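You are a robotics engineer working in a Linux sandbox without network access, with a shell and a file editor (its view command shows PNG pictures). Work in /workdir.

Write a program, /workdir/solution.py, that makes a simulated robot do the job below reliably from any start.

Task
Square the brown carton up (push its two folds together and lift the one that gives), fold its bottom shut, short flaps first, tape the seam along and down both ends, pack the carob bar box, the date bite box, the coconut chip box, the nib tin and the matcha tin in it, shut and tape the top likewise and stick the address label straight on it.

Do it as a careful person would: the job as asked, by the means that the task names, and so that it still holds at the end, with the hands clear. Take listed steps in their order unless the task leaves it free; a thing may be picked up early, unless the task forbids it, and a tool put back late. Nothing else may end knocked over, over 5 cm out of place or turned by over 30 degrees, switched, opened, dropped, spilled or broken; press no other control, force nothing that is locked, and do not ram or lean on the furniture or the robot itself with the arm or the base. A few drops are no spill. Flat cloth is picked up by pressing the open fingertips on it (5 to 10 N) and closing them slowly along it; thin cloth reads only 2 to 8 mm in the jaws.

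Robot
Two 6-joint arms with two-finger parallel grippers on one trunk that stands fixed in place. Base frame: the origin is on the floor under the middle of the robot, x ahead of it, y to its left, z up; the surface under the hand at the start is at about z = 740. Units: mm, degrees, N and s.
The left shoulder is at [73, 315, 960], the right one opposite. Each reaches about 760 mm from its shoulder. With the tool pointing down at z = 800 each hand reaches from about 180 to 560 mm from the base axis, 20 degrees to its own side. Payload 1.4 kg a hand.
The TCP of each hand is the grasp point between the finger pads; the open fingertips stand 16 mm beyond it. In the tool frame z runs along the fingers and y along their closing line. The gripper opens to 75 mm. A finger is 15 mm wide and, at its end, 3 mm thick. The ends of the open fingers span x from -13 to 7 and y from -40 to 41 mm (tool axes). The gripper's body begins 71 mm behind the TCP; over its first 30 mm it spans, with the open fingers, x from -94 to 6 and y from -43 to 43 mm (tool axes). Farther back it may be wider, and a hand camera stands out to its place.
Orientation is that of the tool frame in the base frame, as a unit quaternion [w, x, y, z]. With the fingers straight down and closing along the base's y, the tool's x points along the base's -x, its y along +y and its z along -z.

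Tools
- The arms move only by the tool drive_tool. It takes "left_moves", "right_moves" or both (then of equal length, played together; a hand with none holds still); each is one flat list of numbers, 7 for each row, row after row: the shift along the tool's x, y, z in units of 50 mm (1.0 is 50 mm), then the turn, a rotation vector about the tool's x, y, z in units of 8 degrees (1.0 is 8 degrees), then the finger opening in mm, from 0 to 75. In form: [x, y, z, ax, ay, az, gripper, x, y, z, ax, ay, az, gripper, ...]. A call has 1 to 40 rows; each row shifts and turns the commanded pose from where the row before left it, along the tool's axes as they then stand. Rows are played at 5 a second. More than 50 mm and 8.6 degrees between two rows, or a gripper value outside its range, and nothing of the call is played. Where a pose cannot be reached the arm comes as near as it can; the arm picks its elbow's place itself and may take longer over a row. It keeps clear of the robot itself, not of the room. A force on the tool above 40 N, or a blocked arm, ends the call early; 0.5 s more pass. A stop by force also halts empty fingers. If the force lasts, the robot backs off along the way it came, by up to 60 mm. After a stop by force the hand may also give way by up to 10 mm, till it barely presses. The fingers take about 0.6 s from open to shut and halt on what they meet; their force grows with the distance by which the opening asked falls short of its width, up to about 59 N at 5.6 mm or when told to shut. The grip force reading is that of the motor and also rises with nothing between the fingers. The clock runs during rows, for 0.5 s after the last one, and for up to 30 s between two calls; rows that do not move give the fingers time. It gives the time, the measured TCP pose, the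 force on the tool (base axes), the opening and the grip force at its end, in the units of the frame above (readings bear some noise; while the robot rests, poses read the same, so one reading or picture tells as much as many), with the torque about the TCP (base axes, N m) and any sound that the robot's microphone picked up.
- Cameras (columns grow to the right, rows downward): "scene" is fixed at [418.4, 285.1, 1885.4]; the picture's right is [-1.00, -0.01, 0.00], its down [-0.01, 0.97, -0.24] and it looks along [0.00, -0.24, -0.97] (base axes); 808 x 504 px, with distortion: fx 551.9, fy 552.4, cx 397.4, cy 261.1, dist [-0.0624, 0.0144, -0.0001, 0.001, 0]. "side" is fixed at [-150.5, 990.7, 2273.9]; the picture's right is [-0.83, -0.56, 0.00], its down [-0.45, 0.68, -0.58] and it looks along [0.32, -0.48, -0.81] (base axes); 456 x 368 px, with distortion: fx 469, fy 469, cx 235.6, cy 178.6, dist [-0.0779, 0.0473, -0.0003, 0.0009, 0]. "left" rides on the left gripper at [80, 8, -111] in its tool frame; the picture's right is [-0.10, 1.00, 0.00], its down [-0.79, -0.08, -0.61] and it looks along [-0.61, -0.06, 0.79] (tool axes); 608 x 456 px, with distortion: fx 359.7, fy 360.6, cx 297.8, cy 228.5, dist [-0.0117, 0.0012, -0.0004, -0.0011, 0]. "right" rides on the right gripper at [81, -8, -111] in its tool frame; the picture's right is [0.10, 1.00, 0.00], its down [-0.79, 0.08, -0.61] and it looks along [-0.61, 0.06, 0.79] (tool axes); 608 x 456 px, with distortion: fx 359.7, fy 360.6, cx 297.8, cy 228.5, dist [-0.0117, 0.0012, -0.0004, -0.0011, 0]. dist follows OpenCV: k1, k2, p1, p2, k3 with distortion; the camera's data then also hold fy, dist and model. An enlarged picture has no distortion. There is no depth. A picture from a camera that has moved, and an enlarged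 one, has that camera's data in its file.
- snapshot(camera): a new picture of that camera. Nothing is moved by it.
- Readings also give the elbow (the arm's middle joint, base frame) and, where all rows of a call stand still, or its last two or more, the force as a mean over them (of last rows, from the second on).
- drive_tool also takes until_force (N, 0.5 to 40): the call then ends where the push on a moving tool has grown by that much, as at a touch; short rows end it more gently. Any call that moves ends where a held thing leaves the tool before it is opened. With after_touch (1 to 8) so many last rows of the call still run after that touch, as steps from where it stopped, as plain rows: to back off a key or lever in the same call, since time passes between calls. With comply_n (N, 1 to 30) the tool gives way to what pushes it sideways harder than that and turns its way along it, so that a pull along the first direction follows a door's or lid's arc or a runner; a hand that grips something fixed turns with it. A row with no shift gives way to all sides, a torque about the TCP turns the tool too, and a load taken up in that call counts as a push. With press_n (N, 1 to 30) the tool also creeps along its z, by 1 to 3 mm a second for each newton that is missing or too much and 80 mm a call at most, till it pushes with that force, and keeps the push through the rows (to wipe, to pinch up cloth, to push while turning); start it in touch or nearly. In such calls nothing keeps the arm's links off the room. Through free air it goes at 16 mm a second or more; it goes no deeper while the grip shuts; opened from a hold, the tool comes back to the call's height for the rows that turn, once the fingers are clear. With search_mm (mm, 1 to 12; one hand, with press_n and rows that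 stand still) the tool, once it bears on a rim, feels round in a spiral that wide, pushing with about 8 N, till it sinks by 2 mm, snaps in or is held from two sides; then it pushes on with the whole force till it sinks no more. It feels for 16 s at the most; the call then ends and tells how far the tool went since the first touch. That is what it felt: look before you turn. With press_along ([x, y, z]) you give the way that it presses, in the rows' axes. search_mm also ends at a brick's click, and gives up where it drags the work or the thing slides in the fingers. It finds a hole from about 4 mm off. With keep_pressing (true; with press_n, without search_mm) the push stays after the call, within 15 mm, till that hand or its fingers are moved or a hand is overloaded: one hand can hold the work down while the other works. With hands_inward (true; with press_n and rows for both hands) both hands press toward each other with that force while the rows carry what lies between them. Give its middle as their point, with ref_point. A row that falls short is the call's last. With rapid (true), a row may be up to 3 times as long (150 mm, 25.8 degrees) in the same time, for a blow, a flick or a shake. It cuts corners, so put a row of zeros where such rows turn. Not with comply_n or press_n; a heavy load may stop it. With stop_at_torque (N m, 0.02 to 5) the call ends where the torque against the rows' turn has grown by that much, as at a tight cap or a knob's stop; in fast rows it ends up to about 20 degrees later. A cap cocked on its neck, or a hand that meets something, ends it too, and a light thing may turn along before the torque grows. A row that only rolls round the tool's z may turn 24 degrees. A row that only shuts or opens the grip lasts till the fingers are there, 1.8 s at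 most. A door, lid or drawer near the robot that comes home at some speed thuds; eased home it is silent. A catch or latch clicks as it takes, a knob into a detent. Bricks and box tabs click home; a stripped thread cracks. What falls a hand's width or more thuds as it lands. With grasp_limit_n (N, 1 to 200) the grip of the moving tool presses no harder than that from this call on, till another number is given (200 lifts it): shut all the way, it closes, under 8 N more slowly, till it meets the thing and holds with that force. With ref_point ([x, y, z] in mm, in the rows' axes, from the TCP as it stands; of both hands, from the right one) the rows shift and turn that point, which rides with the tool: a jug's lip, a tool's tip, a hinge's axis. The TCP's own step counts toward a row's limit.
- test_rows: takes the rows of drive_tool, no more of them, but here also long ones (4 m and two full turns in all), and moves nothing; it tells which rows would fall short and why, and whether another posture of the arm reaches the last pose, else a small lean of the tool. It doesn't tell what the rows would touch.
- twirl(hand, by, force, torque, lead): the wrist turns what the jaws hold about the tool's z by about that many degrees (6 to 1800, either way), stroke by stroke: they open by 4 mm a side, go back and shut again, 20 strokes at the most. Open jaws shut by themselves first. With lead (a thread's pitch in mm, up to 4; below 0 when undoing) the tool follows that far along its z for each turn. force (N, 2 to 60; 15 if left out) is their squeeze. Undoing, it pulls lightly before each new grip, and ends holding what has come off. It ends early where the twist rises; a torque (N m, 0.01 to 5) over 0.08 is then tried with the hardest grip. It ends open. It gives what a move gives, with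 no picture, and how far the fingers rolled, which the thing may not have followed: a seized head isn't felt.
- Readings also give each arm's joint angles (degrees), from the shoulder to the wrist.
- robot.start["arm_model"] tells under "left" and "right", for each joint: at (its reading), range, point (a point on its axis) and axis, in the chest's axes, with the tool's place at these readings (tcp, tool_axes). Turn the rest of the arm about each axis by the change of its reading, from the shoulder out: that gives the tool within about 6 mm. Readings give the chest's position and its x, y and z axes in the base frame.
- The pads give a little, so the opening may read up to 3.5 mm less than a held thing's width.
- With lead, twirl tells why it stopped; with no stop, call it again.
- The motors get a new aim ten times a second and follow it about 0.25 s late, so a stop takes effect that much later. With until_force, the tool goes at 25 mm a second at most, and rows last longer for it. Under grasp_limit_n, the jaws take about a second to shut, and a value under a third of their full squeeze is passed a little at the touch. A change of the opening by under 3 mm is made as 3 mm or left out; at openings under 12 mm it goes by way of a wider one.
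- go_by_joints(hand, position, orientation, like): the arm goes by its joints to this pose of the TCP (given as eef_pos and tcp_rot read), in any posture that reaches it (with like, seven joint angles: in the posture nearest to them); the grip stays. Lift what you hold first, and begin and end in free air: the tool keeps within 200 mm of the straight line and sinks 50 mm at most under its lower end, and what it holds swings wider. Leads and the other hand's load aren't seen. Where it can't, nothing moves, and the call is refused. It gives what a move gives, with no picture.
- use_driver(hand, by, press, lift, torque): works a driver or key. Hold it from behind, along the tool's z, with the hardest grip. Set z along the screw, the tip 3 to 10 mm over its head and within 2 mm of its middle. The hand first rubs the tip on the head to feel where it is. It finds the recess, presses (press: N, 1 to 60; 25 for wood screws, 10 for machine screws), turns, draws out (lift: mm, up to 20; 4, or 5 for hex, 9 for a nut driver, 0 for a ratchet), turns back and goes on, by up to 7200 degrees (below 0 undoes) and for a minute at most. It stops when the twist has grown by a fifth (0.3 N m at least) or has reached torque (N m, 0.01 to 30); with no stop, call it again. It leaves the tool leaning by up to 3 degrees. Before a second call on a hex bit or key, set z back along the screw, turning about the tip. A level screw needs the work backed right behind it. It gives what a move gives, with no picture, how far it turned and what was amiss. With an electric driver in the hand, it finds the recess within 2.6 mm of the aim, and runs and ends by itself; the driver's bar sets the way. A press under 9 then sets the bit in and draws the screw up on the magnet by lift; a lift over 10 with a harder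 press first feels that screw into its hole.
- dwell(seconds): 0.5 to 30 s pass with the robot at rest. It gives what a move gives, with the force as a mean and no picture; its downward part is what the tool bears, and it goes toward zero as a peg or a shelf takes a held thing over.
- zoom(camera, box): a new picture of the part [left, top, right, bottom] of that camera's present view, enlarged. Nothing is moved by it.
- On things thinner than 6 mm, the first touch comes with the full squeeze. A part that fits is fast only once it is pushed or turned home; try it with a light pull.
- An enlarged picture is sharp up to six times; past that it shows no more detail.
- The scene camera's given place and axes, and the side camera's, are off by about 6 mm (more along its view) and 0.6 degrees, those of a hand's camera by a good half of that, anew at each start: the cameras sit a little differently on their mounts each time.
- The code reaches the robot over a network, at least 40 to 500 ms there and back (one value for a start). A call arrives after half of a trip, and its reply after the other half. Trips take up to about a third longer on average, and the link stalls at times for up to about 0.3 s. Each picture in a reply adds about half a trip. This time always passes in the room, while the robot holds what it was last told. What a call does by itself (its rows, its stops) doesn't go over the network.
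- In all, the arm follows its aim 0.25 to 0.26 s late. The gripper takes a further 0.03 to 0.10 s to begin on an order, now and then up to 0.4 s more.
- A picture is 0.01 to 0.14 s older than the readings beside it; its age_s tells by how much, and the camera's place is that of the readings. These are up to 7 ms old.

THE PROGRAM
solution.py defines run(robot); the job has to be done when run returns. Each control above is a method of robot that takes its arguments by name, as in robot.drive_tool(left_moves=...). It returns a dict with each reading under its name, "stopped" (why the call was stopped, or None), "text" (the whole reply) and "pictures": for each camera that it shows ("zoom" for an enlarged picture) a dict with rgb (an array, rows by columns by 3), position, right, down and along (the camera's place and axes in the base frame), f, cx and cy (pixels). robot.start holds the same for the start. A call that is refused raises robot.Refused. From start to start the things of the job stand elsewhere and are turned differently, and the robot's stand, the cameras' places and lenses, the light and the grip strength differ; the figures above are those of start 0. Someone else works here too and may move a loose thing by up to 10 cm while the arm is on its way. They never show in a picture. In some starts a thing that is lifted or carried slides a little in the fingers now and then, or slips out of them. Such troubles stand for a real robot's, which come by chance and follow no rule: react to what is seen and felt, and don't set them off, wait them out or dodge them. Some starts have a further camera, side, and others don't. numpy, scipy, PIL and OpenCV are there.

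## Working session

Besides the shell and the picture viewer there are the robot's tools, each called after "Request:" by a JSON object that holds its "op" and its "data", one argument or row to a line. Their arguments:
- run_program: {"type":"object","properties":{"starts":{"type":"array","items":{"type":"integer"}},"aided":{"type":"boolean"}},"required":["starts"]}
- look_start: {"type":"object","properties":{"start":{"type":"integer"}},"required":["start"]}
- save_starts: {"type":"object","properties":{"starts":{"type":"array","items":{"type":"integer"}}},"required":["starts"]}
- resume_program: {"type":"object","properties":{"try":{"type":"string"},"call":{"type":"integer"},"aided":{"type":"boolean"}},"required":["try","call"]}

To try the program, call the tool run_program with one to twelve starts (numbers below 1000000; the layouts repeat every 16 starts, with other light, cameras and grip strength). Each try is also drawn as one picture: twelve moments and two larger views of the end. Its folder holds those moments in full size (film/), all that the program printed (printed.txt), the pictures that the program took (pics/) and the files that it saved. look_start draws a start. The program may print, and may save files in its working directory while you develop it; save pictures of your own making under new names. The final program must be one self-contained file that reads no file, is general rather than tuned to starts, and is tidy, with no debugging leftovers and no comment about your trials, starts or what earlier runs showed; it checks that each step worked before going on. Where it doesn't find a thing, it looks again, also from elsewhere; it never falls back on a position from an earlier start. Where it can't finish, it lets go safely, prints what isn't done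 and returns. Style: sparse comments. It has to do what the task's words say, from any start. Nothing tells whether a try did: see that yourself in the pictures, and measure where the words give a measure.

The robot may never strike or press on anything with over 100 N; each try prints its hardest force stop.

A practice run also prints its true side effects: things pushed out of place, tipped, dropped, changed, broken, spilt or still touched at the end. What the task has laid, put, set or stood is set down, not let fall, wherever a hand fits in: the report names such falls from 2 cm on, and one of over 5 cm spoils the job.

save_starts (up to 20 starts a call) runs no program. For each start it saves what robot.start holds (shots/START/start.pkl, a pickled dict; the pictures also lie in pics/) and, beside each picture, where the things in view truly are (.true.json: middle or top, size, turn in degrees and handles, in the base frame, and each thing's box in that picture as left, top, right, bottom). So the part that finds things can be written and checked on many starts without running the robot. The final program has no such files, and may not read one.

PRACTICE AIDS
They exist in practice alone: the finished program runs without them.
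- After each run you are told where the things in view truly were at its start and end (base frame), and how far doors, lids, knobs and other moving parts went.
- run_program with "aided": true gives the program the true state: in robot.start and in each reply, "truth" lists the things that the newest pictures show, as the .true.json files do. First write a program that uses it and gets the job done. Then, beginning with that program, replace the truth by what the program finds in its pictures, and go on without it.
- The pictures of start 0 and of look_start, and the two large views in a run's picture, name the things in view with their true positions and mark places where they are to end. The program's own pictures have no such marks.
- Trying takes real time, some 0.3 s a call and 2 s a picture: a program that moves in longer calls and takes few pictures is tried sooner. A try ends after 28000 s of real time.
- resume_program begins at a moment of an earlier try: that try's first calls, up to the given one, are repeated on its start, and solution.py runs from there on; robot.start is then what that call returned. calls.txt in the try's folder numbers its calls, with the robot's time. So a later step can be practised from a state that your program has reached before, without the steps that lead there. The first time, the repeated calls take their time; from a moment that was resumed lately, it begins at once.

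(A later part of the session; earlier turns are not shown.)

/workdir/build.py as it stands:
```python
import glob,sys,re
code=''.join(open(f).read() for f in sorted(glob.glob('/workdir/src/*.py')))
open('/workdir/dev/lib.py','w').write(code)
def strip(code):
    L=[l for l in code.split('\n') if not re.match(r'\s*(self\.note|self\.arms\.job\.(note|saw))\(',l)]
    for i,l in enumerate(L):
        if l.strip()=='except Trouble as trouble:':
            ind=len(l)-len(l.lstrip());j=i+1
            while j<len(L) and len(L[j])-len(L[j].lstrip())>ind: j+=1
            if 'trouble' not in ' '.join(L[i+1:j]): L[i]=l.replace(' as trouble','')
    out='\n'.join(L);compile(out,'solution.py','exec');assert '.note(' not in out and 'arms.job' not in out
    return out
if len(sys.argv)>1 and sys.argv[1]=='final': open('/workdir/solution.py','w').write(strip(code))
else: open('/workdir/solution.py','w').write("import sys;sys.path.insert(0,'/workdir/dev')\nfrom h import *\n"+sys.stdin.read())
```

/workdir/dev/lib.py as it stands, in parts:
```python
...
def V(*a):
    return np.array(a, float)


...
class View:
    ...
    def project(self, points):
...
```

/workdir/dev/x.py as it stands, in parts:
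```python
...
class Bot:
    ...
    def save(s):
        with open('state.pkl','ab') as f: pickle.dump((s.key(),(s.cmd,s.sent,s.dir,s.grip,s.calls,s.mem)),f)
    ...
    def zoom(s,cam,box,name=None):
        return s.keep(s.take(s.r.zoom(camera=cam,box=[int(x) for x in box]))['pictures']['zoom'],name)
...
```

```bash
cd /workdir; tail -30 runs/175_start144/calls.txt | cut -c1-260; echo; grep -n -i "stop" runs/175_start145/calls.txt | cut -c1-300; wc -l runs/175_start145/calls.txt; cat dev/h.py
```

```text
86 180.4 s drive_tool
87 182.0 s drive_tool
88 183.6 s drive_tool
89 185.0 s drive_tool
90 187.0 s drive_tool
91 189.4 s drive_tool
92 192.2 s drive_tool
93 194.7 s drive_tool
94 197.1 s drive_tool
95 199.9 s drive_tool
96 200.7 s go_by_joints
97 201.4 s go_by_joints
98 202.8 s drive_tool
99 207.2 s drive_tool
100 208.6 s drive_tool
101 211.2 s drive_tool
102 214.8 s drive_tool
103 215.6 s go_by_joints
104 216.4 s go_by_joints
105 216.4 s zoom
106 220.9 s zoom
107 225.4 s zoom
108 233.8 s drive_tool
109 233.8 s snapshot
110 236.7 s drive_tool
111 237.5 s go_by_joints
112 242.1 s drive_tool
113 242.9 s go_by_joints
114 243.6 s go_by_joints
115 243.7 s zoom

351 runs/175_start145/calls.txt
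"""development harness: truth-backed eyes, notes, resume"""
import sys,pickle,glob
from lib import *
import lib
from PIL import Image
np.set_printoptions(precision=1,suppress=True,linewidth=200)
def I(v):
    if isinstance(v,dict): return '/'.join(I(x) for x in v.values())
    if isinstance(v,Place): return I([*v.origin[:2],v.yaw])
    if isinstance(v,str): return v
    return ','.join(str(int(round(x))) for x in np.atleast_1d(v))
Place.__repr__=lambda s:I(s)
sys.path.insert(0,'/workdir/dev')
from core import project,rays,on_plane
def true_flat(T):
    """precise flat pose from all listed parts"""
    M={'brown carton':(0,0),'front top flap':(89,0),'front bottom flap':(-89,0),'back wall':(0,-150),'back top flap':(89,-150),'back bottom flap':(-89,-150),
       'left wall':(0,35.2),'left top flap':(85,35.2),'left bottom flap':(-85,35.2),'right wall':(0,-185),'right top flap':(85,-185),'right bottom flap':(-85,-185)}
    assert sum(k in T for k in M)>1
    ks=[k for k in M if k in T];A=np.array([complex(*M[k]) for k in ks]);B=np.array([complex(*T[k]['centre'][:2]) for k in ks])
    r=np.sum((B-B.mean())*np.conj(A-A.mean()));r/=abs(r);o=B.mean()-r*A.mean()
    return Place(o.real,o.imag,deg(np.angle(r)))
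_sight=lib.sight_flat
def sight_rec(view,flat):
    r=_sight(view,flat);a=DevArms.one
    pickle.dump(dict(flat=flat,r=r,q={h:a.joints(h) for h in SIDE},rgb=cv2.imencode('.jpg',view.rgb,[1,95])[1],open=np.packbits(view.open>0),view={k:getattr(view,k) for k in('position','axes','focal','centre','dist')}),open(f'sight_{a.calls:04d}.pkl','wb'));return r
lib.sight_flat=sight_rec
class DevArms(Arms):
    calls=0;job=None
    def __init__(s,robot): DevArms.one=s;super().__init__(robot);s.truth={};s.take(robot.start)
    def take(s,r):
        for t in r.get('truth') or []: s.truth[t['name'].replace('brown carton ','')]=dict(t,seen=s.calls)
    def call(s,control,**kw):
        s.calls+=1;r=super().call(control,**kw);s.take(r)
        if r.get('stopped'):s.job.note('STOP',r['stopped'][:160])
        for l in r['text'].split('\n'):
            if control=='drive_tool' and not l.startswith(('left_','right_','chest','time_s','left joints','right joints','truth','stop','heard')): s.job.note('##',l[:200])
        return r
    def move(s,left=None,right=None,**kw):
        for h,W in(('left',left),('right',right)):
            W=[(w[0],s.aim[h][1] if w[1] is None else w[1]) for w in W or [] if w[0] is not None]
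            if W and margin(h,W)<2: w=min(W,key=lambda w:ik(h,*w)[1]);s.job.note('!! reach',h,I(margin(h,W)),I(w[0]),I(ik(h,*w)[0]))
        s.job.save();super().move(left,right,**kw);s.job.save()
    def dwell(s,t): super().dwell(t);s.job.save()
class TrueEyes:
    def __init__(s,arms): s.arms=arms
    def snap(s,*cams):
        for c in cams or('scene','side'):
            if c in s.arms.robot.start.get('pictures',{c:0}) or c!='side' or s.arms.robot.start['time_s']>0:
                try:s.arms.call('snapshot',camera=c)
                except Trouble:pass
        return {k:t for k,t in s.arms.truth.items() if t['seen']>=s.arms.calls-1}
    def survey(s):
        s.snap();T=s.arms.truth;g=[V(*T[k]['centre']) for k in('carob bar box','coconut chip box')];b=g[0]+(g[1]-g[0])*110/155
        s.table_front=b[0]-175;s.free_span=(T['red tape gun']['centre'][1]+90,b[1]-80);s.note('span',s.free_span,s.table_front)
    def note(s,*a):s.arms.job.note(*a)
    def flat(s,guess=None):
        t=s.snap()['brown carton'];p=Place(*t['centre'][:2],wrap(t['yaw']+90));s.note('flat',p);return p
    def gun(s,guess=None):
        s.snap();t=s.arms.truth['red tape gun'];p=Place(*t['centre'][:2],t['yaw']);s.note('gun',p,t['tilt']);return p
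    def label(s,guess=None):
        s.snap();t=s.arms.truth['address label'];return Place(*t['centre'][:2],t['yaw']+90)
    def good(s,name):
        s.snap('scene','left');t=s.arms.truth[name];p=Place(*t['centre'][:2],wrap(t['yaw']+90,180) if 'box' in name else 88)
        s.note(name,s.arms.job.box.local(V(*t['centre'])),wrap(t['yaw']+90-s.arms.job.box.yaw,180),t.get('tilt',0),'old'*(t['seen']<s.arms.calls-1));return p
    def fit(s,show=True):
        T=s.snap();M={'brown carton':V(-76.5,0,0),'back wall':V(76.5,0,0),'left wall':V(0,111.5,0),'right wall':V(0,-111.5,0)}
        for e,k0 in(('top',1),('bottom',-1)):
            for n,d in(('front',V(-1,0,0)),('back',V(1,0,0)),('left',V(0,1,0)),('right',V(0,-1,0))):
                k=f'{n} {e} flap'
                if k in T: a=rad(T[k]['now']);M[k]=d*(V(76.5,111.5,0)-36*np.sin(a))+V(0,0,k0*(51+36*np.cos(a)))
        ks=[k for k in M if k in T];A=np.array([M[k] for k in ks]);B=np.array([T[k]['centre'] for k in ks])
        U,S,Vt=np.linalg.svd((B-B.mean(0)).T@(A-A.mean(0)));R=U@Vt;c=B.mean(0)-R@A.mean(0);yaw=heading(R[:,1])-90
        if show:s.note('box',c,wrap(yaw-45,180)+45,'top',R[:,2]*100,' '.join(''.join(w[0] for w in k.split()[:2])+f"{T[k]['now']:.0f}" for k in sorted(ks,key=lambda x:x.split()[1:2]+[x]) if 'now' in T[k] and k not in('back wall',)))
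        s.T=T;return c,wrap(yaw-45,180)+45,R
    def tube(s,guess):
        c,yaw,R=s.fit();return Place(*c[:2],yaw),[s.T[k]['now'] for k in('left wall','right wall','back wall') if k in s.T][0]
    def box(s,guess,top,short,long):
        c,yaw,R=s.fit();assert abs(R[2,2])>.97;return Place(*c[:2],yaw)
class RecEyes(TrueEyes):
    """true eyes that keep the pictures"""
    def rec(s,kind,args,P=None,r=0,cam='scene'):
        a=s.arms;pics={cam:a.call('snapshot',camera=cam)['pictures'][cam]};n0=a.calls
        if r:
            c=pics[cam];uv=project(c,P);k=r*c['f']/((np.array(P)-c['position'])@c['along']);H,W=c['rgb'].shape[:2]
            box=[int(x) for x in(max(0,uv[0]-k*W/H),max(0,uv[1]-k),min(W,uv[0]+k*W/H),min(H,uv[1]+k))]
            try:pics['zoom']=a.call('zoom',camera=cam,box=box)['pictures']['zoom']
            except Trouble:pass
        T={k:t for k,t in a.truth.items() if t['seen']>=n0}
        pics={k:dict(p,rgb=cv2.imencode('.png',p['rgb'])[1]) for k,p in pics.items()}
        pickle.dump(dict(kind=kind,args=args,pics=pics,truth=T,old=dict(a.truth),now={k:v for k,v in a.now.items() if k not in('pictures','truth')}),open(f'look_{n0:04d}_{kind}.pkl','wb'))
        s.last=T;return T
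    def snap(s,*cams): return s.last
    def survey(s):
        s.rec('survey',(),V(430,-20,740),330);s.rec('side',(),cam='side') if 'side' in s.arms.robot.start['pictures'] else 0
        s.rec('survey',());super().survey()
    def flat(s,guess=None):
        s.rec('flat',(guess,),guess.at(0,-75,0) if guess else V(430,-70,740),230);return super().flat()
    def gun(s,guess=None):
        s.rec('gun',(guess,),s.arms.truth['red tape gun']['centre'],170);return super().gun()
    def gun_below(s,guess): s.rec('gun_below',(guess,),cam='right')
    def label(s,guess=None):
        if guess:s.rec('label_near',(guess,),cam='right')
        else:s.rec('label',(),s.arms.truth['address label']['centre'],110)
        return super().label()
    def good(s,name,guess=None):
        if guess:s.rec('good_below',(name,guess),cam='left')
        else:s.rec('good',(name,),s.arms.truth[name]['centre'],130 if 'carob' in name else 0)
        return super().good(name)
    def tube(s,guess):
        s.rec('tube',(guess,),guess.at(0,0,80),200);return super().tube(guess)
    def box(s,guess,top,short,long):
        s.rec('box',(guess,top,short,long),guess.at(0,0,top*.7),190 if top>150 else 170);return super().box(guess,top,short,long)
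STEPS='survey square stand fold_flaps tape turn_over pack fold_flaps tape gun_back stick_label tray_back'.split()
class Dev(Job):
    quiet=()
    def __init__(s,robot,eyes=Eyes):
        old=lib.Arms,lib.Eyes;lib.Arms,lib.Eyes=DevArms,eyes;super().__init__(robot);lib.Arms,lib.Eyes=old;s.arms.job=s
        if robot.start['time_s']>0:
            key=s.key();best=(1e9,None)
            for f in sorted(glob.glob('/workdir/runs/*/state2.pkl'))[::-1][:60]:
                with open(f,'rb') as fh:
                    try:
                        while 1:
                            k,v=pickle.load(fh);e=np.abs(k-key)[1:].sum()+0.1*abs(k-key)[0]
                            if e<best[0]-1e-6 or (e<best[0]+1e-6 and best[2]==f): best=(e,v,f)
                    except EOFError: pass
            for o,d in zip((s,s.arms,s.eyes),pickle.loads(best[1])): o.__dict__.update(d)
            d=pickle.load(open(glob.glob('/workdir/rooms/%s.pkl'%s.tag)[0],'rb'));s.eyes.fixed=d[1];s.__dict__["room"]=d[0]
            print('resumed at',s.arms.calls,'err',round(best[0],2));assert best[0]<15
    def lab(s,n):
        a=s.arms;s.view('side',s.box.at(-33,10,130),100,n);s.eyes.snap('scene');t=a.truth['address label']
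        s.note(n,s.box.local(V(*t['centre'])),wrap(t['yaw']-s.box.yaw,180),t['tilt'],V(*t['foot_top_z'])-846,'tip',s.box.local(a.tip('right')),a.width('right'))
    off=None
    def saw(s,what,cam,view,found,score,least,guess=None):
        a=s.arms;T={k:t for k,t in a.truth.items() if t['seen']>=a.calls-4};out=[];p=found if isinstance(found,Place) else found[0];t=None
        try:
            if what=='flat carton':
                t=true_flat(T)
                if (s.off is None or a.calls<12) and score>least: s.off=p.origin-t.origin
            elif what=='shut carton': found=(found[0],int(found[1]));t=None
            elif 'carton' in what:
                e=TrueEyes(a);e.snap=lambda *x:T;c,yaw,R=e.fit(False);t=Place(*c[:2],yaw);end='bottom' if R[2,2]<0 else 'top'
                out=['true',' '.join(k.split()[0][0]+I(T[k]['now']) if k in T else '-' for k in ['left wall']+[f'{n} {end} flap' for n in('back','front','left','right')])]+([I(R[:,2]*100)] if abs(R[2,2])<.99 and what=='carton' else [])
            elif what=='below': t=Place(*(guess.origin-s.off)[:2],guess.yaw)
            elif what=='grey board': k=min((T[n] for n in T if 'board' in n),key=lambda k:np.linalg.norm(k['centre']-p.origin));t=Place(*k['centre'][:2],k['yaw']+90)
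            else: k=T['red tape gun' if 'gun' in what else what];t=Place(*k['centre'][:2],k['yaw']+(0 if 'gun' in what else 90))
        except Exception as e: pass
        err=['err',I([*(p.origin-s.off-t.origin)[:2],wrap(p.yaw-t.yaw,180)])] if t and s.off is not None else []
        s.note('saw' if score>least else 'MISSED',what,cam or 'hand',p,*([] if p is found else found[1:]),'%.2f'%score,*err,*out)
        pickle.dump(dict(what=what,cam=cam,found=found,score=score,guess=guess,truth=T,top=s.top,off=s.off,rgb=cv2.imencode('.png',view.rgb)[1],open=np.packbits(view.open>0),
            view={k:getattr(view,k) for k in('position','axes','focal','centre','dist')}),open(f'saw_{a.calls:04d}_{what.split()[-1] if what!="flat carton" else "flat"}.pkl','wb'))
    def look_round(s):
        import uuid;s.tag=uuid.uuid4().hex;pickle.dump((None,s.eyes.fixed),open('/workdir/rooms/%s.pkl'%s.tag,'wb'));super().look_round()
    def __setattr__(s,k,v):
        s.__dict__[k]=v
        if k=='room' and v is not None: pickle.dump((v,s.eyes.fixed),open('/workdir/rooms/%s.pkl'%s.tag,'wb'))
    def state(s,name,cam=None,r=230,z=150):
        a=s.arms;n=a.calls
        if cam: s.view(cam,s.box.at(0,0,z),r,name)
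        for c in s.eyes.fixed:
            if c!=cam: a.call('snapshot',camera=c)
        T={k:t for k,t in a.truth.items() if t['seen']>n};e=TrueEyes(a);e.snap=lambda *x:T;c,yaw,R=e.fit(False);end='bottom' if R[2,2]<0.5 else 'top'
        w=[T[k]['now'] for k in('left wall','right wall') if k in T]+[180-T[k]['now'] for k in('back wall',) if k in T]
        print(name,f'#{n}',I(c+s.off-V(0,0,740)),I(yaw),'up',I(R[:,2]*100),'wall',I(w[:1]),' '.join(k[0]+I(T[k]['now']) if k in T else '-' for k in [f'{n} {end} flap' for n in('back','front','left','right')]))
    def trace(s,every=1,cam=None,**kw):
        a=s.arms;old=a.move;k=[0]
        def move(*x,**y):
            old(*x,**y);k[0]+=1
            if k[0]%every==0: s.state('t%02d'%k[0],cam,**kw)
        a.move=move
    def key(s): n=s.arms.now;return np.r_[n['time_s'],n['left_eef_pos'],n['right_eef_pos']]
    def save(s):
        v=[{k:x for k,x in o.__dict__.items() if k not in('arms','eyes','robot','now','job','quiet','cams','note','last','room','fixed','move')} for o in(s,s.arms,s.eyes)]
        with open('state2.pkl','ab') as f: pickle.dump((s.key(),pickle.dumps(v)),f)
    def note(s,*a):
        t=' '.join([f'#{s.arms.calls}',*[I(x) for x in a]]);open('log.txt','a').write(t+'\n')
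        if a[:2]==('FAILED','END') or (a[0] not in s.quiet and s.quiet!='all'): print(t)
    def do(s,*names):
        for n in names:
            try: n() if callable(n) else getattr(s,n)()
            except Trouble as e:
                import traceback;s.note('FAILED','END',str(e),str([f.name for f in traceback.extract_tb(e.__traceback__)][1:]));return False
            s.save();open('log.txt','a').write(f"== {getattr(n,'__name__',n)} done #{s.arms.calls} t{s.arms.now['time_s']:.0f}\n")
        return True
    def view(s,cam,P,r,name):
        if not hasattr(s,'cams'): s.cams={}
        if cam in SIDE or cam not in s.cams: s.cams[cam]=s.arms.call('snapshot',camera=cam)['pictures'][cam]
        c=p=s.cams[cam]
        if r:
            uv=project(c,P);k=max(15,r*c['f']/((np.array(P)-c['position'])@c['along']));H,W=c['rgb'].shape[:2];uv=np.clip(uv,20,[W-20,H-20])
            p=s.arms.call('zoom',camera=cam,box=[int(x) for x in(max(0,uv[0]-k),max(0,uv[1]-k),min(W,uv[0]+k),min(H,uv[1]+k))])['pictures']['zoom']
        Image.fromarray(p['rgb']).save(name+'.png');pickle.dump((p,dict(s.arms.truth),{k:v for k,v in s.arms.now.items() if k not in('pictures','truth')}),open(name+'.pkl','wb'))
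    def test(s,hand,w):
        a=s.arms;p,R=links(hand,a.build[hand].joints(*w[:2]))[4:];p0,R0=a.sent[hand]
        t=a.call('test_rows',**{hand+'_moves':np.r_[R0.T@(p-p0)/50,rotvec(R0.T@R)/8,w[2] or 70].tolist()})['text']
        return t
    def ends(s):
        """turns the finished carton so that the hands' cameras see both ends"""
        a=s.arms;s.view('scene',s.box.at(0,0,100),150,'end');b=s.box;g=Place(400,-20,10)
        c=b.at(0,-55,0);R=rz(-50)@ry(-12)@DOWN
        def w(t,z): return c+rz(b.yaw-t)@V(-88,145,z)-16*R[:,2],R,0
        a.go('left',w(-10,170),by_joints=True);a.go('left',w(-10,45),speed=12);a.go('left',*[w(t,45) for t in range(0,56,5)],speed=8)
        a.go('left',w(45,45),w(45,170),speed=12);a.park();g=Place(*(c+rz(b.yaw-52)@V(0,55,0))[:2],b.yaw-52)
        for h,k in SIDE.items():
            R=rz(g.yaw-k*65)@ry(-28)@DOWN;p=g.at(0,113*k,50)-R@(V(80,8*k,-111)+250*V(-.39,0,.92))
            a.go(h,(p,R,75),by_joints=True,hold=3);s.view(h,None,0,'end_'+h);a.park(h)
```

```bash
cd /workdir; sed -n 225,351p runs/175_start145/calls.txt | awk '{printf "%s:%s:%s ", $1,$2,substr($4,1,4)}'; echo; ls runs/175_start145/pics | grep png | tr '\n' ' '; ls runs/175_start145/film
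python - <<'E'
from PIL import Image
import glob
ims=[]
for s in range(146,156):
    im=Image.open(f'/workdir/runs/175_start{s}/film.png')
    f=sorted(glob.glob(f'/workdir/runs/175_start{s}/film/*.png'))[-1]
    p=sorted(glob.glob(f'/workdir/runs/175_start{s}/pics/*zoom*.png'))
    print(s,Image.open(f).size,[x.split('/')[-1] for x in p[-3:]])
E
```

```text
225:569.5:go_b 226:570.5:go_b 227:570.9:zoom 228:589.5:zoom 229:595.9:driv 230:596.3:test 231:596.6:test 232:597.0:test 233:599.0:driv 234:600.9:driv 235:602.1:driv 236:602.5:snap 237:610.1:driv 238:611.9:driv 239:614.0:driv 240:616.7:driv 241:617.9:driv 242:619.2:driv 243:621.4:driv 244:623.7:driv 245:625.3:driv 246:627.8:driv 247:628.8:go_b 248:629.1:zoom 249:634.1:zoom 250:638.3:test 251:638.7:test 252:643.0:driv 253:644.8:driv 254:646.0:driv 255:646.4:snap 256:652.8:driv 257:654.8:driv 258:656.9:driv 259:658.5:driv 260:662.0:driv 261:663.9:driv 262:665.1:driv 263:666.8:driv 264:668.7:driv 265:670.1:driv 266:671.6:driv 267:672.9:driv 268:679.9:driv 269:681.8:driv 270:683.6:driv 271:685.6:driv 272:687.7:driv 273:690.0:driv 274:691.5:driv 275:693.8:driv 276:696.2:driv 277:698.5:driv 278:700.4:driv 279:703.5:driv 280:706.1:driv 281:708.4:driv 282:711.5:driv 283:713.6:driv 284:717.2:driv 285:718.4:driv 286:720.0:driv 287:721.8:driv 288:724.2:driv 289:728.4:driv 290:732.0:driv 291:735.9:driv 292:739.6:driv 293:744.0:driv 294:748.3:driv 295:750.4:driv 296:753.3:driv 297:756.4:driv 298:758.0:driv 299:759.6:driv 300:761.3:driv 301:763.0:driv 302:764.6:driv 303:766.5:driv 304:767.8:driv 305:769.9:driv 306:774.6:driv 307:776.8:driv 308:783.3:driv 309:786.1:driv 310:787.1:go_b 311:790.9:driv 312:792.2:driv 313:793.4:driv 314:795.7:driv 315:797.0:driv 316:798.0:go_b 317:799.7:driv 318:803.9:driv 319:808.2:driv 320:809.3:go_b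 321:810.4:go_b 322:810.7:zoom 323:827.8:zoom 324:858.2:zoom 325:892.1:driv 326:892.5:snap 327:895.3:driv 328:896.3:go_b 329:927.4:driv 330:928.5:go_b 331:929.5:go_b 332:929.8:zoom 333:934.8:test 334:935.1:test 335:937.8:driv 336:939.6:driv 337:940.8:driv 338:941.3:snap 339:947.7:driv 340:949.8:driv 341:951.9:driv 342:954.5:driv 343:955.8:driv 344:957.0:driv 345:959.3:driv 346:961.6:driv 347:963.2:driv 348:965.0:driv 349:966.0:go_b 350:966.4:zoom 351:970.9:zoom 
000_left.png 000_right.png 000_scene.png 000_side.png 004_zoom.png 006_zoom.png 008_zoom.png 009_zoom.png 010_zoom.png 012_zoom.png 013_zoom.png 014_zoom.png 015_zoom.png 017_zoom.png 018_zoom.png 019_zoom.png 020_zoom.png 021_zoom.png 024_left.png 026_left.png 029_left.png 031_left.png 034_left.png 036_left.png 039_left.png 041_left.png 044_left.png 046_left.png 054_right.png 056_right.png 059_right.png 061_right.png 064_right.png 066_right.png 069_right.png 071_right.png 074_right.png 076_right.png 082_zoom.png 083_scene.png 084_zoom.png 085_zoom.png 087_zoom.png 088_zoom.png 104_zoom.png 119_zoom.png 143_zoom.png 167_zoom.png 181_zoom.png 203_zoom.png 230_zoom.png 267_zoom.png 268_zoom.png 277_right.png 290_zoom.png 291_zoom.png 297_right.png 368_zoom.png 369_zoom.png 371_zoom.png 374_right.png 380_zoom.png 387_right.png 399_zoom.png 400_zoom.png 00_0s.png
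01_23s.png
02_74s.png
03_105s.png
04_153s.png
05_201s.png
06_285s.png
07_360s.png
08_534s.png
09_662s.png
10_892s.png
11_971s.png
146 (640, 400) ['717_zoom.png', '742_zoom.png', '743_zoom.png']
147 (640, 400) ['686_zoom.png', '710_zoom.png', '711_zoom.png']
148 (640, 400) ['680_zoom.png', '705_zoom.png', '706_zoom.png']
149 (640, 400) ['715_zoom.png', '740_zoom.png', '741_zoom.png']
150 (640, 400) ['718_zoom.png', '742_zoom.png', '743_zoom.png']
151 (640, 400) ['690_zoom.png', '715_zoom.png', '716_zoom.png']
152 (640, 400) ['674_zoom.png', '699_zoom.png', '700_zoom.png']
153 (640, 400) ['655_zoom.png', '680_zoom.png', '681_zoom.png']
154 (640, 400) ['777_zoom.png', '802_zoom.png', '803_zoom.png']
155 (640, 400) ['971_zoom.png', '976_zoom.png', '990_zoom.png']
```

```bash
cd /workdir; python - <<'E'
from PIL import Image,ImageDraw
import glob
W,H=480,300
M=Image.new('RGB',(W*4,H*3))
for i,s in enumerate(range(146,156)):
    p=sorted(glob.glob(f'/workdir/runs/175_start{s}/pics/*zoom*.png'))
    f=p[-2] if s!=155 else p[-12]
    if s==155: print([x[-12:] for x in p[-16:]])
    im=Image.open(f).convert('RGB').resize((W,H));ImageDraw.Draw(im).text((4,4),str(s),fill='yellow');M.paste(im,(i%4*W,i//4*H))
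M.paste(Image.open(sorted(glob.glob('/workdir/runs/175_start155/film/*.png'))[-1]).resize((W,H)),(2*W,2*H))
M.paste(Image.open('/workdir/runs/175_start145/pics/368_zoom.png').resize((W,H)),(3*W,2*H))
M.save('pics/m.png')
E
```

```text
['829_zoom.png', '912_zoom.png', '913_zoom.png', '914_zoom.png', '919_zoom.png', '920_zoom.png', '921_zoom.png', '922_zoom.png', '962_zoom.png', '963_zoom.png', '964_zoom.png', '969_zoom.png', '970_zoom.png', '971_zoom.png', '976_zoom.png', '990_zoom.png']
```

View /workdir/pics/m.png

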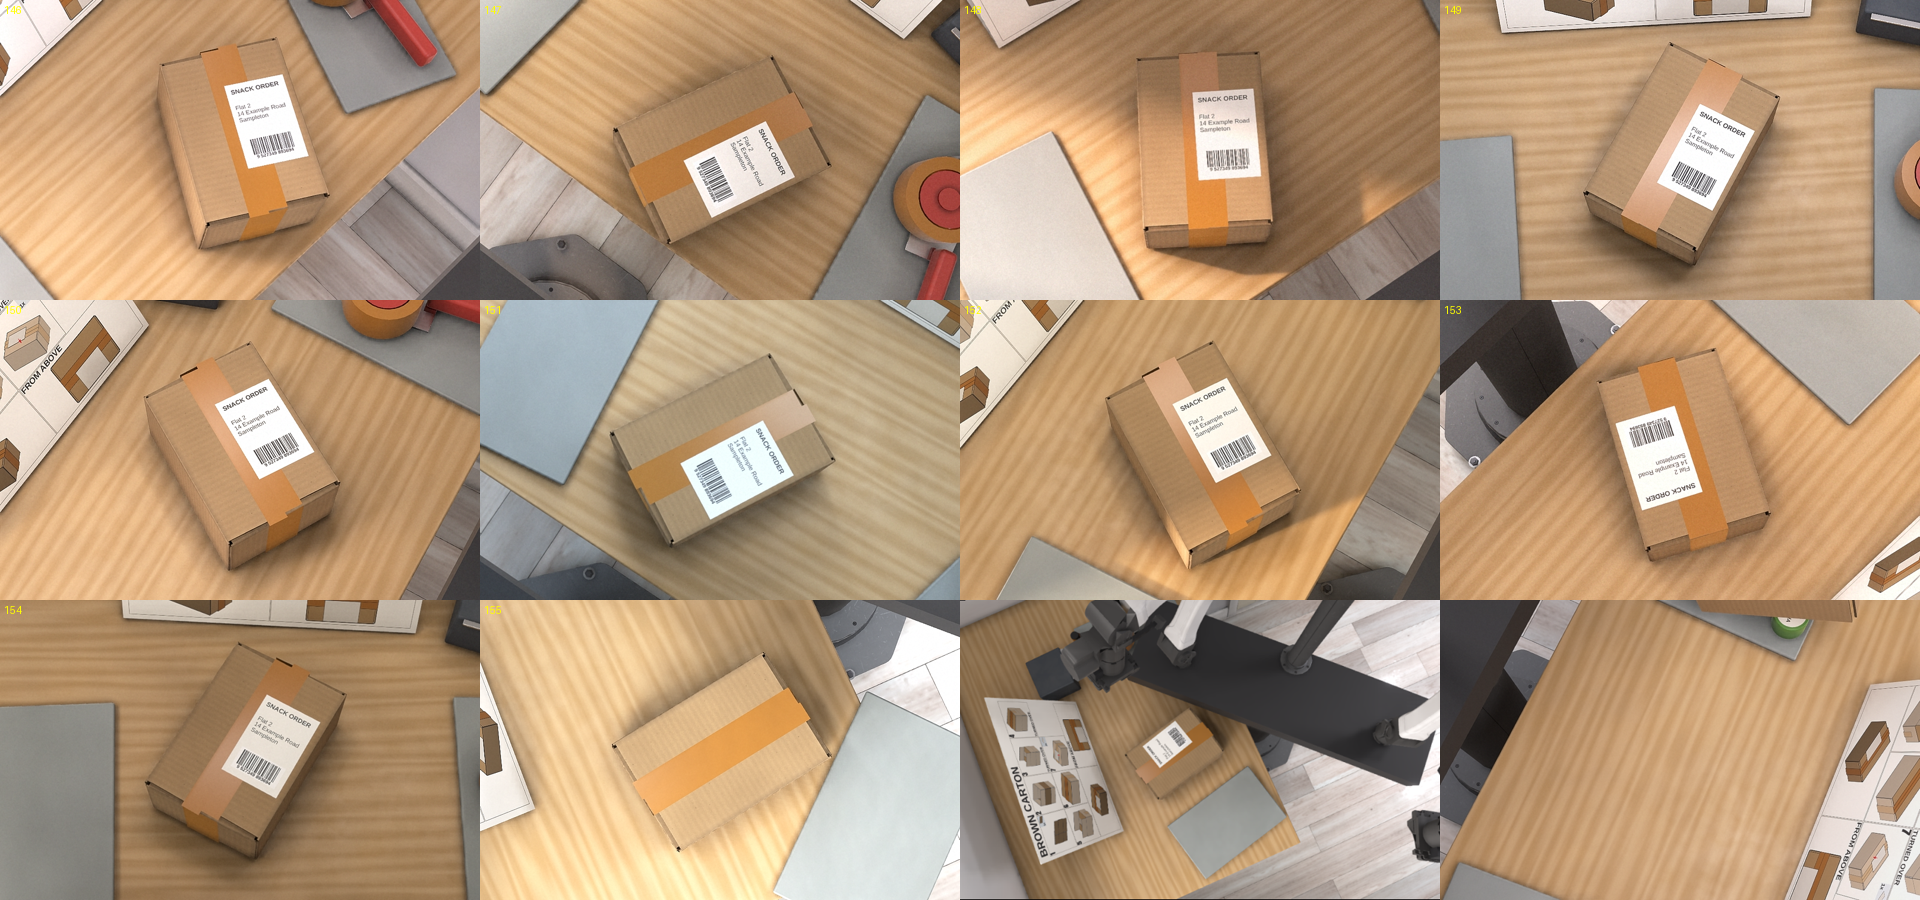

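```bash
cd /workdir; python - <<'E'
from PIL import Image,ImageDraw
W,H=640,400
fs=['pics/203_zoom.png','pics/230_zoom.png','pics/267_zoom.png','pics/297_right.png','film/09_662s.png','film/10_892s.png','pics/371_zoom.png','pics/380_zoom.png','pics/387_right.png']
M=Image.new('RGB',(W*3,H*3))
for i,f in enumerate(fs):
    im=Image.open('/workdir/runs/175_start145/'+f).convert('RGB').resize((W,H));ImageDraw.Draw(im).text((4,4),f,fill='yellow');M.paste(im,(i%3*W,i//3*H))
M.save('pics/m.png')
E
```

```text
(no output)
```

View /workdir/pics/m.png

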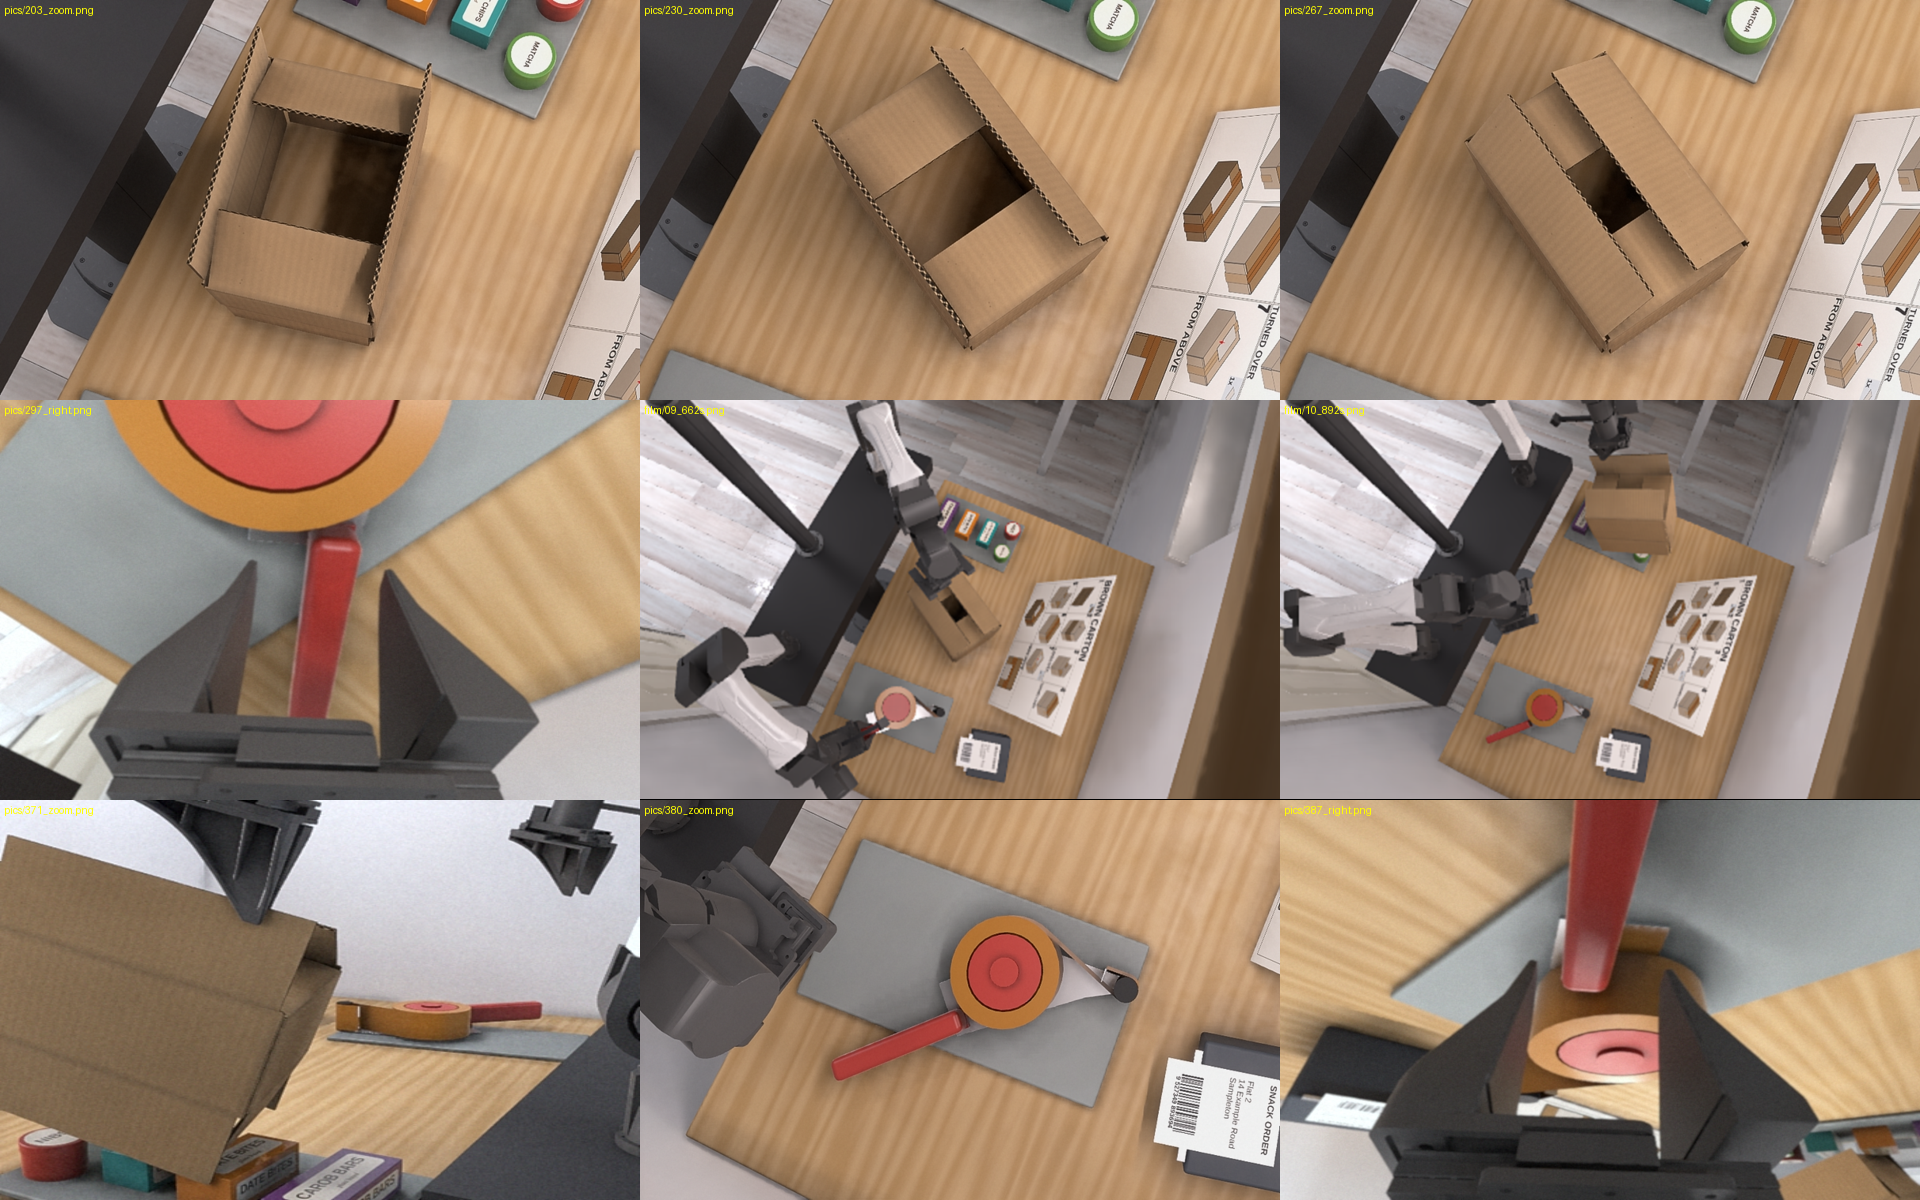

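```bash
cd /workdir; python build.py <<'E'
def run(robot):
    if robot.start['time_s']>0:
        n=robot.start
        for k in n:
            if k.startswith(('left_','right_')): print(k,n[k])
        for c in ('scene','side','left','right'):
            try: r=robot.snapshot(camera=c)
            except Exception as e: continue
            Image.fromarray(r['pictures'][c]['rgb']).save('p_'+c+'.png')
            if c=='scene':
                for t in r['truth']:
                    if 'carton' in t['name'] or 'gun' in t['name']: print(t['name'],t['centre'],t.get('yaw'),t.get('tilt'),t.get('now'))
                c0=r['pictures'][c];uv=project(c0,V(480,-60,900))
                z=robot.zoom(camera='scene',box=[int(uv[0]-160),int(uv[1]-120),int(uv[0]+160),int(uv[1]+120)])
                Image.fromarray(z['pictures']['zoom']['rgb']).save('p_zoom.png')
        return
E
grep -h "roll" runs/173_start*/log.txt | awk '$3 ~ /,-67,10/ && $4=="8,0" {printf "%s ", $6}'; echo; grep -h "roll" runs/173_start*/log.txt | awk '$3 ~ /,-17,10/ {printf "%s ", $6}'; echo; grep "roll" $(ls -d runs/173_start*|head -1)/log.txt | head -42
```

```text
-116,-62 -115,-66 -117,-63 -117,-66 -120,-65 -120,-65 -121,-67 -120,-66 -118,-64 -117,-67 -118,-66 -116,-66 -123,-67 -121,-66 -116,-64 -118,-66 -118,-67 -119,-65 -120,-67 -118,-65 -118,-66 -117,-64 -116,-67 
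-116,-17 -115,-17 -117,-17 -116,-17 -120,-16 -120,-16 -121,-16 -120,-17 -118,-15 -118,-17 -119,-17 -117,-16 -123,-15 -121,-17 -116,-16 -118,-16 -118,-15 -119,-17 -120,-16 -119,-17 -119,-16 -116,-15 -116,-15 
```

Request:
{"op": "resume_program", "data": {
  "try": "175_start145",
  "call": 274,
  "aided": true
}}

```text
start 145: the program crashed; ended at 692 s after 1 calls; force stops 0; side effects: parcel back bottom is still touched; parcel front bottom is still touched; tape gun is still touched; picture: runs/176_start145/film.png
truly, at the start (base frame, mm): brown carton middle [408.0, 44.0, 742.0], turned -111.0 degrees; carob bar box middle [272.0, 303.0, 764.0], turned -91.0 degrees; brown carton inside top [366.0, 60.0, 818.0], turned -111.0 degrees; date bite box middle [352.0, 302.0, 766.0], turned -91.0 degrees; coconut chip box middle [427.0, 301.0, 766.0], turned -91.0 degrees; nib tin middle [499.0, 344.0, 767.0], turned -91.0 degrees; matcha tin middle [498.0, 254.0, 767.0], turned -91.0 degrees; address label middle [671.0, -341.0, 815.0], turned -76.0 degrees; brown carton back bottom flap middle [271.0, -64.0, 751.0], turned to 0.0 degrees (shut 90.0, open 0.0); brown carton right bottom flap middle [262.0, -98.0, 744.0], turned to -0.0 degrees (shut 90.0, open 0.0); brown carton back wall middle [354.0, -96.0, 751.0], turned to 178.0 degrees (shut 90.0, open 0.0); brown carton front bottom flap middle [325.0, 76.0, 742.0], turned to 0.0 degrees (shut 90.0, open 0.0); brown carton left bottom flap middle [342.0, 107.0, 748.0], turned to 0.0 degrees (shut 90.0, open 0.0); brown carton left wall middle [421.0, 77.0, 748.0], turned to 2.0 degrees (shut 90.0, open 0.0); snack board middle [382.0, 301.0, 744.0], turned -91.0 degrees; brown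 carton back top flap middle [437.0, -128.0, 751.0], turned to 0.0 degrees (shut 90.0, open 0.0)
truly, at the end (base frame, mm): brown carton middle [406.0, -78.0, 866.0], turned -32.0 degrees; carob bar box middle [272.0, 303.0, 764.0], turned -91.0 degrees; brown carton inside top [446.0, -12.0, 911.0], turned -32.0 degrees; date bite box middle [352.0, 302.0, 766.0], turned -91.0 degrees; coconut chip box middle [427.0, 301.0, 766.0], turned -91.0 degrees; nib tin middle [499.0, 344.0, 767.0], turned -91.0 degrees; matcha tin middle [498.0, 254.0, 767.0], turned -91.0 degrees; address label middle [671.0, -341.0, 815.0], turned -76.0 degrees; brown carton left bottom flap middle [383.0, 26.0, 913.0], turned to 90.0 degrees (shut 90.0, open 0.0); brown carton front bottom flap middle [425.0, -45.0, 917.0], turned to 90.3 degrees (shut 90.0, open 0.0); brown carton back bottom flap middle [466.0, 21.0, 917.0], turned to 90.3 degrees (shut 90.0, open 0.0); red tape gun middle [630.0, -70.0, 986.0], turned 80.0 degrees; brown carton left wall middle [350.0, 46.0, 866.0], turned to 89.8 degrees (shut 90.0, open 0.0); brown carton back wall middle [486.0, 53.0, 866.0], turned to 90.2 degrees (shut 90.0, open 0.0); brown carton right bottom flap middle [509.0, -51.0, 913.0], turned to 90.0 degrees (shut 90.0, open 0.0); brown carton left top flap middle [351.0, 46.0, 782.0], turned to 1.3 degrees (shut 90.0, open 0.0)
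truly, parts that move: brown carton back bottom flap turns from 90 (shut) to 0 (open) degrees: 0 at the start, -31.6 to 90.3 on the way, 90.3 at the end; brown carton right bottom flap turns from 90 (shut) to 0 (open) degrees: -0 at the start, -0 to 107.2 on the way, 90 at the end; brown carton back wall turns from 90 (shut) to 0 (open) degrees: 178 at the start, 45 to 178 on the way, 90.2 at the end; brown carton front bottom flap turns from 90 (shut) to 0 (open) degrees: 0 at the start, -4.2 to 90.3 on the way, 90.3 at the end; brown carton left bottom flap turns from 90 (shut) to 0 (open) degrees: 0 at the start, 0 to 104.6 on the way, 90 at the end; brown carton left wall turns from 90 (shut) to 0 (open) degrees: 2 at the start, 2 to 135 on the way, 89.8 at the end; brown carton back top flap turns from 90 (shut) to 0 (open) degrees: 0 at the start, 0 to 2.3 on the way, 2 at the end; brown carton front top flap turns from 90 (shut) to 0 (open) degrees: 0 at the start, -0.4 to 1.1 on the way, -0.4 at the end
left_eef_pos [389.4, 10.8, 938.0]
left_tcp_rot [0.232, 0.286, 0.926, -0.079]
left_wrist_force [-4.5, 2.2, 23.1]
left_ft_torque [0.22, 0.16, 0.09]
left_gripper_width 52.6
left_finger_force 0.1
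left_joint angles [41.6, 20.7, 0.0, 91.5, 39.5, 92.7, 6.7]
left_elbow [145.0, 225.0, 1207.1]
right_eef_pos [608.9, -86.0, 1020.5]
right_tcp_rot [0.526, -0.309, 0.696, 0.378]
right_wrist_force [14.5, 0.1, -3.3]
right_ft_torque [-0.5, -0.65, -0.29]
right_gripper_width 21.8
right_finger_force 59.9
right_joint angles [8.8, 34.3, 0.0, 85.5, -15.4, 40.0, 0.7]
right_elbow [227.0, -274.0, 1178.0]
brown carton [406.0, -78.0, 866.0] -32.0 90 None
Traceback (most recent call last):
  File "solution.py", line 14, in run
    if 'carton' in t['name'] or 'gun' in t['name']: print(t['name'],t['centre'],t.get('yaw'),t.get('tilt'),t.get('now'))
                                                                    ~^^^^^^^^^^
KeyError: 'centre'
```

```bash
cd /workdir; sed -i "s/t\['centre'\]/t.get('centre')/" solution.py
```

```text
(no output)
```

Request:
{"op": "resume_program", "data": {
  "try": "175_start145",
  "call": 274,
  "aided": true
}}

```text
start 145: the program ran to its end; ended at 695 s after 5 calls; force stops 0; side effects: parcel back bottom is still touched; parcel front bottom is still touched; tape gun is still touched; picture: runs/177_start145/film.png
truly, at the start (base frame, mm): brown carton middle [408.0, 44.0, 742.0], turned -111.0 degrees; carob bar box middle [272.0, 303.0, 764.0], turned -91.0 degrees; brown carton inside top [366.0, 60.0, 818.0], turned -111.0 degrees; date bite box middle [352.0, 302.0, 766.0], turned -91.0 degrees; coconut chip box middle [427.0, 301.0, 766.0], turned -91.0 degrees; nib tin middle [499.0, 344.0, 767.0], turned -91.0 degrees; matcha tin middle [498.0, 254.0, 767.0], turned -91.0 degrees; address label middle [671.0, -341.0, 815.0], turned -76.0 degrees; brown carton back bottom flap middle [271.0, -64.0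, 751.0], turned to 0.0 degrees (shut 90.0, open 0.0); brown carton right bottom flap middle [262.0, -98.0, 744.0], turned to -0.0 degrees (shut 90.0, open 0.0); brown carton back wall middle [354.0, -96.0, 751.0], turned to 178.0 degrees (shut 90.0, open 0.0); brown carton front bottom flap middle [325.0, 76.0, 742.0], turned to 0.0 degrees (shut 90.0, open 0.0); brown carton left bottom flap middle [342.0, 107.0, 748.0], turned to 0.0 degrees (shut 90.0, open 0.0); brown carton left wall middle [421.0, 77.0, 748.0], turned to 2.0 degrees (shut 90.0, open 0.0); snack board middle [382.0, 301.0, 744.0], turned -91.0 degrees; brown carton back top flap middle [437.0, -128.0, 751.0], turned to 0.0 degrees (shut 90.0, open 0.0)
truly, at the end (base frame, mm): brown carton middle [406.0, -78.0, 866.0], turned -32.0 degrees; carob bar box middle [272.0, 303.0, 764.0], turned -91.0 degrees; brown carton inside top [446.0, -12.0, 911.0], turned -32.0 degrees; date bite box middle [352.0, 302.0, 766.0], turned -91.0 degrees; coconut chip box middle [427.0, 301.0, 766.0], turned -91.0 degrees; nib tin middle [499.0, 344.0, 767.0], turned -91.0 degrees; matcha tin middle [498.0, 254.0, 767.0], turned -91.0 degrees; address label middle [671.0, -341.0, 815.0], turned -76.0 degrees; brown carton left bottom flap middle [383.0, 26.0, 913.0], turned to 90.0 degrees (shut 90.0, open 0.0); brown carton front bottom flap middle [425.0, -45.0, 917.0], turned to 90.3 degrees (shut 90.0, open 0.0); brown carton back bottom flap middle [466.0, 21.0, 917.0], turned to 90.3 degrees (shut 90.0, open 0.0); red tape gun middle [630.0, -70.0, 986.0], turned 80.0 degrees; brown carton left wall middle [350.0, 46.0, 866.0], turned to 89.8 degrees (shut 90.0, open 0.0); brown carton back wall middle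 [486.0, 53.0, 866.0], turned to 90.2 degrees (shut 90.0, open 0.0); brown carton right bottom flap middle [509.0, -51.0, 913.0], turned to 90.0 degrees (shut 90.0, open 0.0); brown carton left top flap middle [351.0, 46.0, 782.0], turned to 1.3 degrees (shut 90.0, open 0.0)
truly, parts that move: brown carton back bottom flap turns from 90 (shut) to 0 (open) degrees: 0 at the start, 0 to 90.3 on the way, 90.3 at the end; brown carton right bottom flap turns from 90 (shut) to 0 (open) degrees: -0 at the start, -0 to 90 on the way, 90 at the end; brown carton back wall turns from 90 (shut) to 0 (open) degrees: 178 at the start, 90.2 to 178 on the way, 90.2 at the end; brown carton front bottom flap turns from 90 (shut) to 0 (open) degrees: 0 at the start, 0 to 90.3 on the way, 90.3 at the end; brown carton left bottom flap turns from 90 (shut) to 0 (open) degrees: 0 at the start, 0 to 90 on the way, 90 at the end; brown carton left wall turns from 90 (shut) to 0 (open) degrees: 2 at the start, 2 to 89.8 on the way, 89.8 at the end; brown carton back top flap turns from 90 (shut) to 0 (open) degrees: 0 at the start, 0 to 0 on the way, 0 at the end; brown carton left top flap turns from 90 (shut) to 0 (open) degrees: 1.3 at the start, 1.3 to 1.3 on the way, 1.3 at the end
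left_eef_pos [389.4, 10.8, 938.0]
left_tcp_rot [0.232, 0.286, 0.926, -0.079]
left_wrist_force [-4.5, 2.2, 23.1]
left_ft_torque [0.22, 0.16, 0.09]
left_gripper_width 52.6
left_finger_force 0.1
left_joint angles [41.6, 20.7, 0.0, 91.5, 39.5, 92.7, 6.7]
left_elbow [145.0, 225.0, 1207.1]
right_eef_pos [608.9, -86.0, 1020.5]
right_tcp_rot [0.526, -0.309, 0.696, 0.378]
right_wrist_force [14.5, 0.1, -3.3]
right_ft_torque [-0.5, -0.65, -0.29]
right_gripper_width 21.8
right_finger_force 59.9
right_joint angles [8.8, 34.3, 0.0, 85.5, -15.4, 40.0, 0.7]
right_elbow [227.0, -274.0, 1178.0]
brown carton [406.0, -78.0, 866.0] -32.0 90 None
brown carton inside None -32.0 None None
brown carton left bottom flap [383.0, 26.0, 913.0] None None 90.0
brown carton front bottom flap [425.0, -45.0, 917.0] None None 90.3
brown carton back bottom flap [466.0, 21.0, 917.0] None None 90.3
red tape gun [630.0, -70.0, 986.0] 80.0 114 None
brown carton left wall [350.0, 46.0, 866.0] None None 89.8
brown carton back wall [486.0, 53.0, 866.0] None None 90.2
brown carton right bottom flap [509.0, -51.0, 913.0] None None 90.0
brown carton left top flap [351.0, 46.0, 782.0] None None 1.3
```

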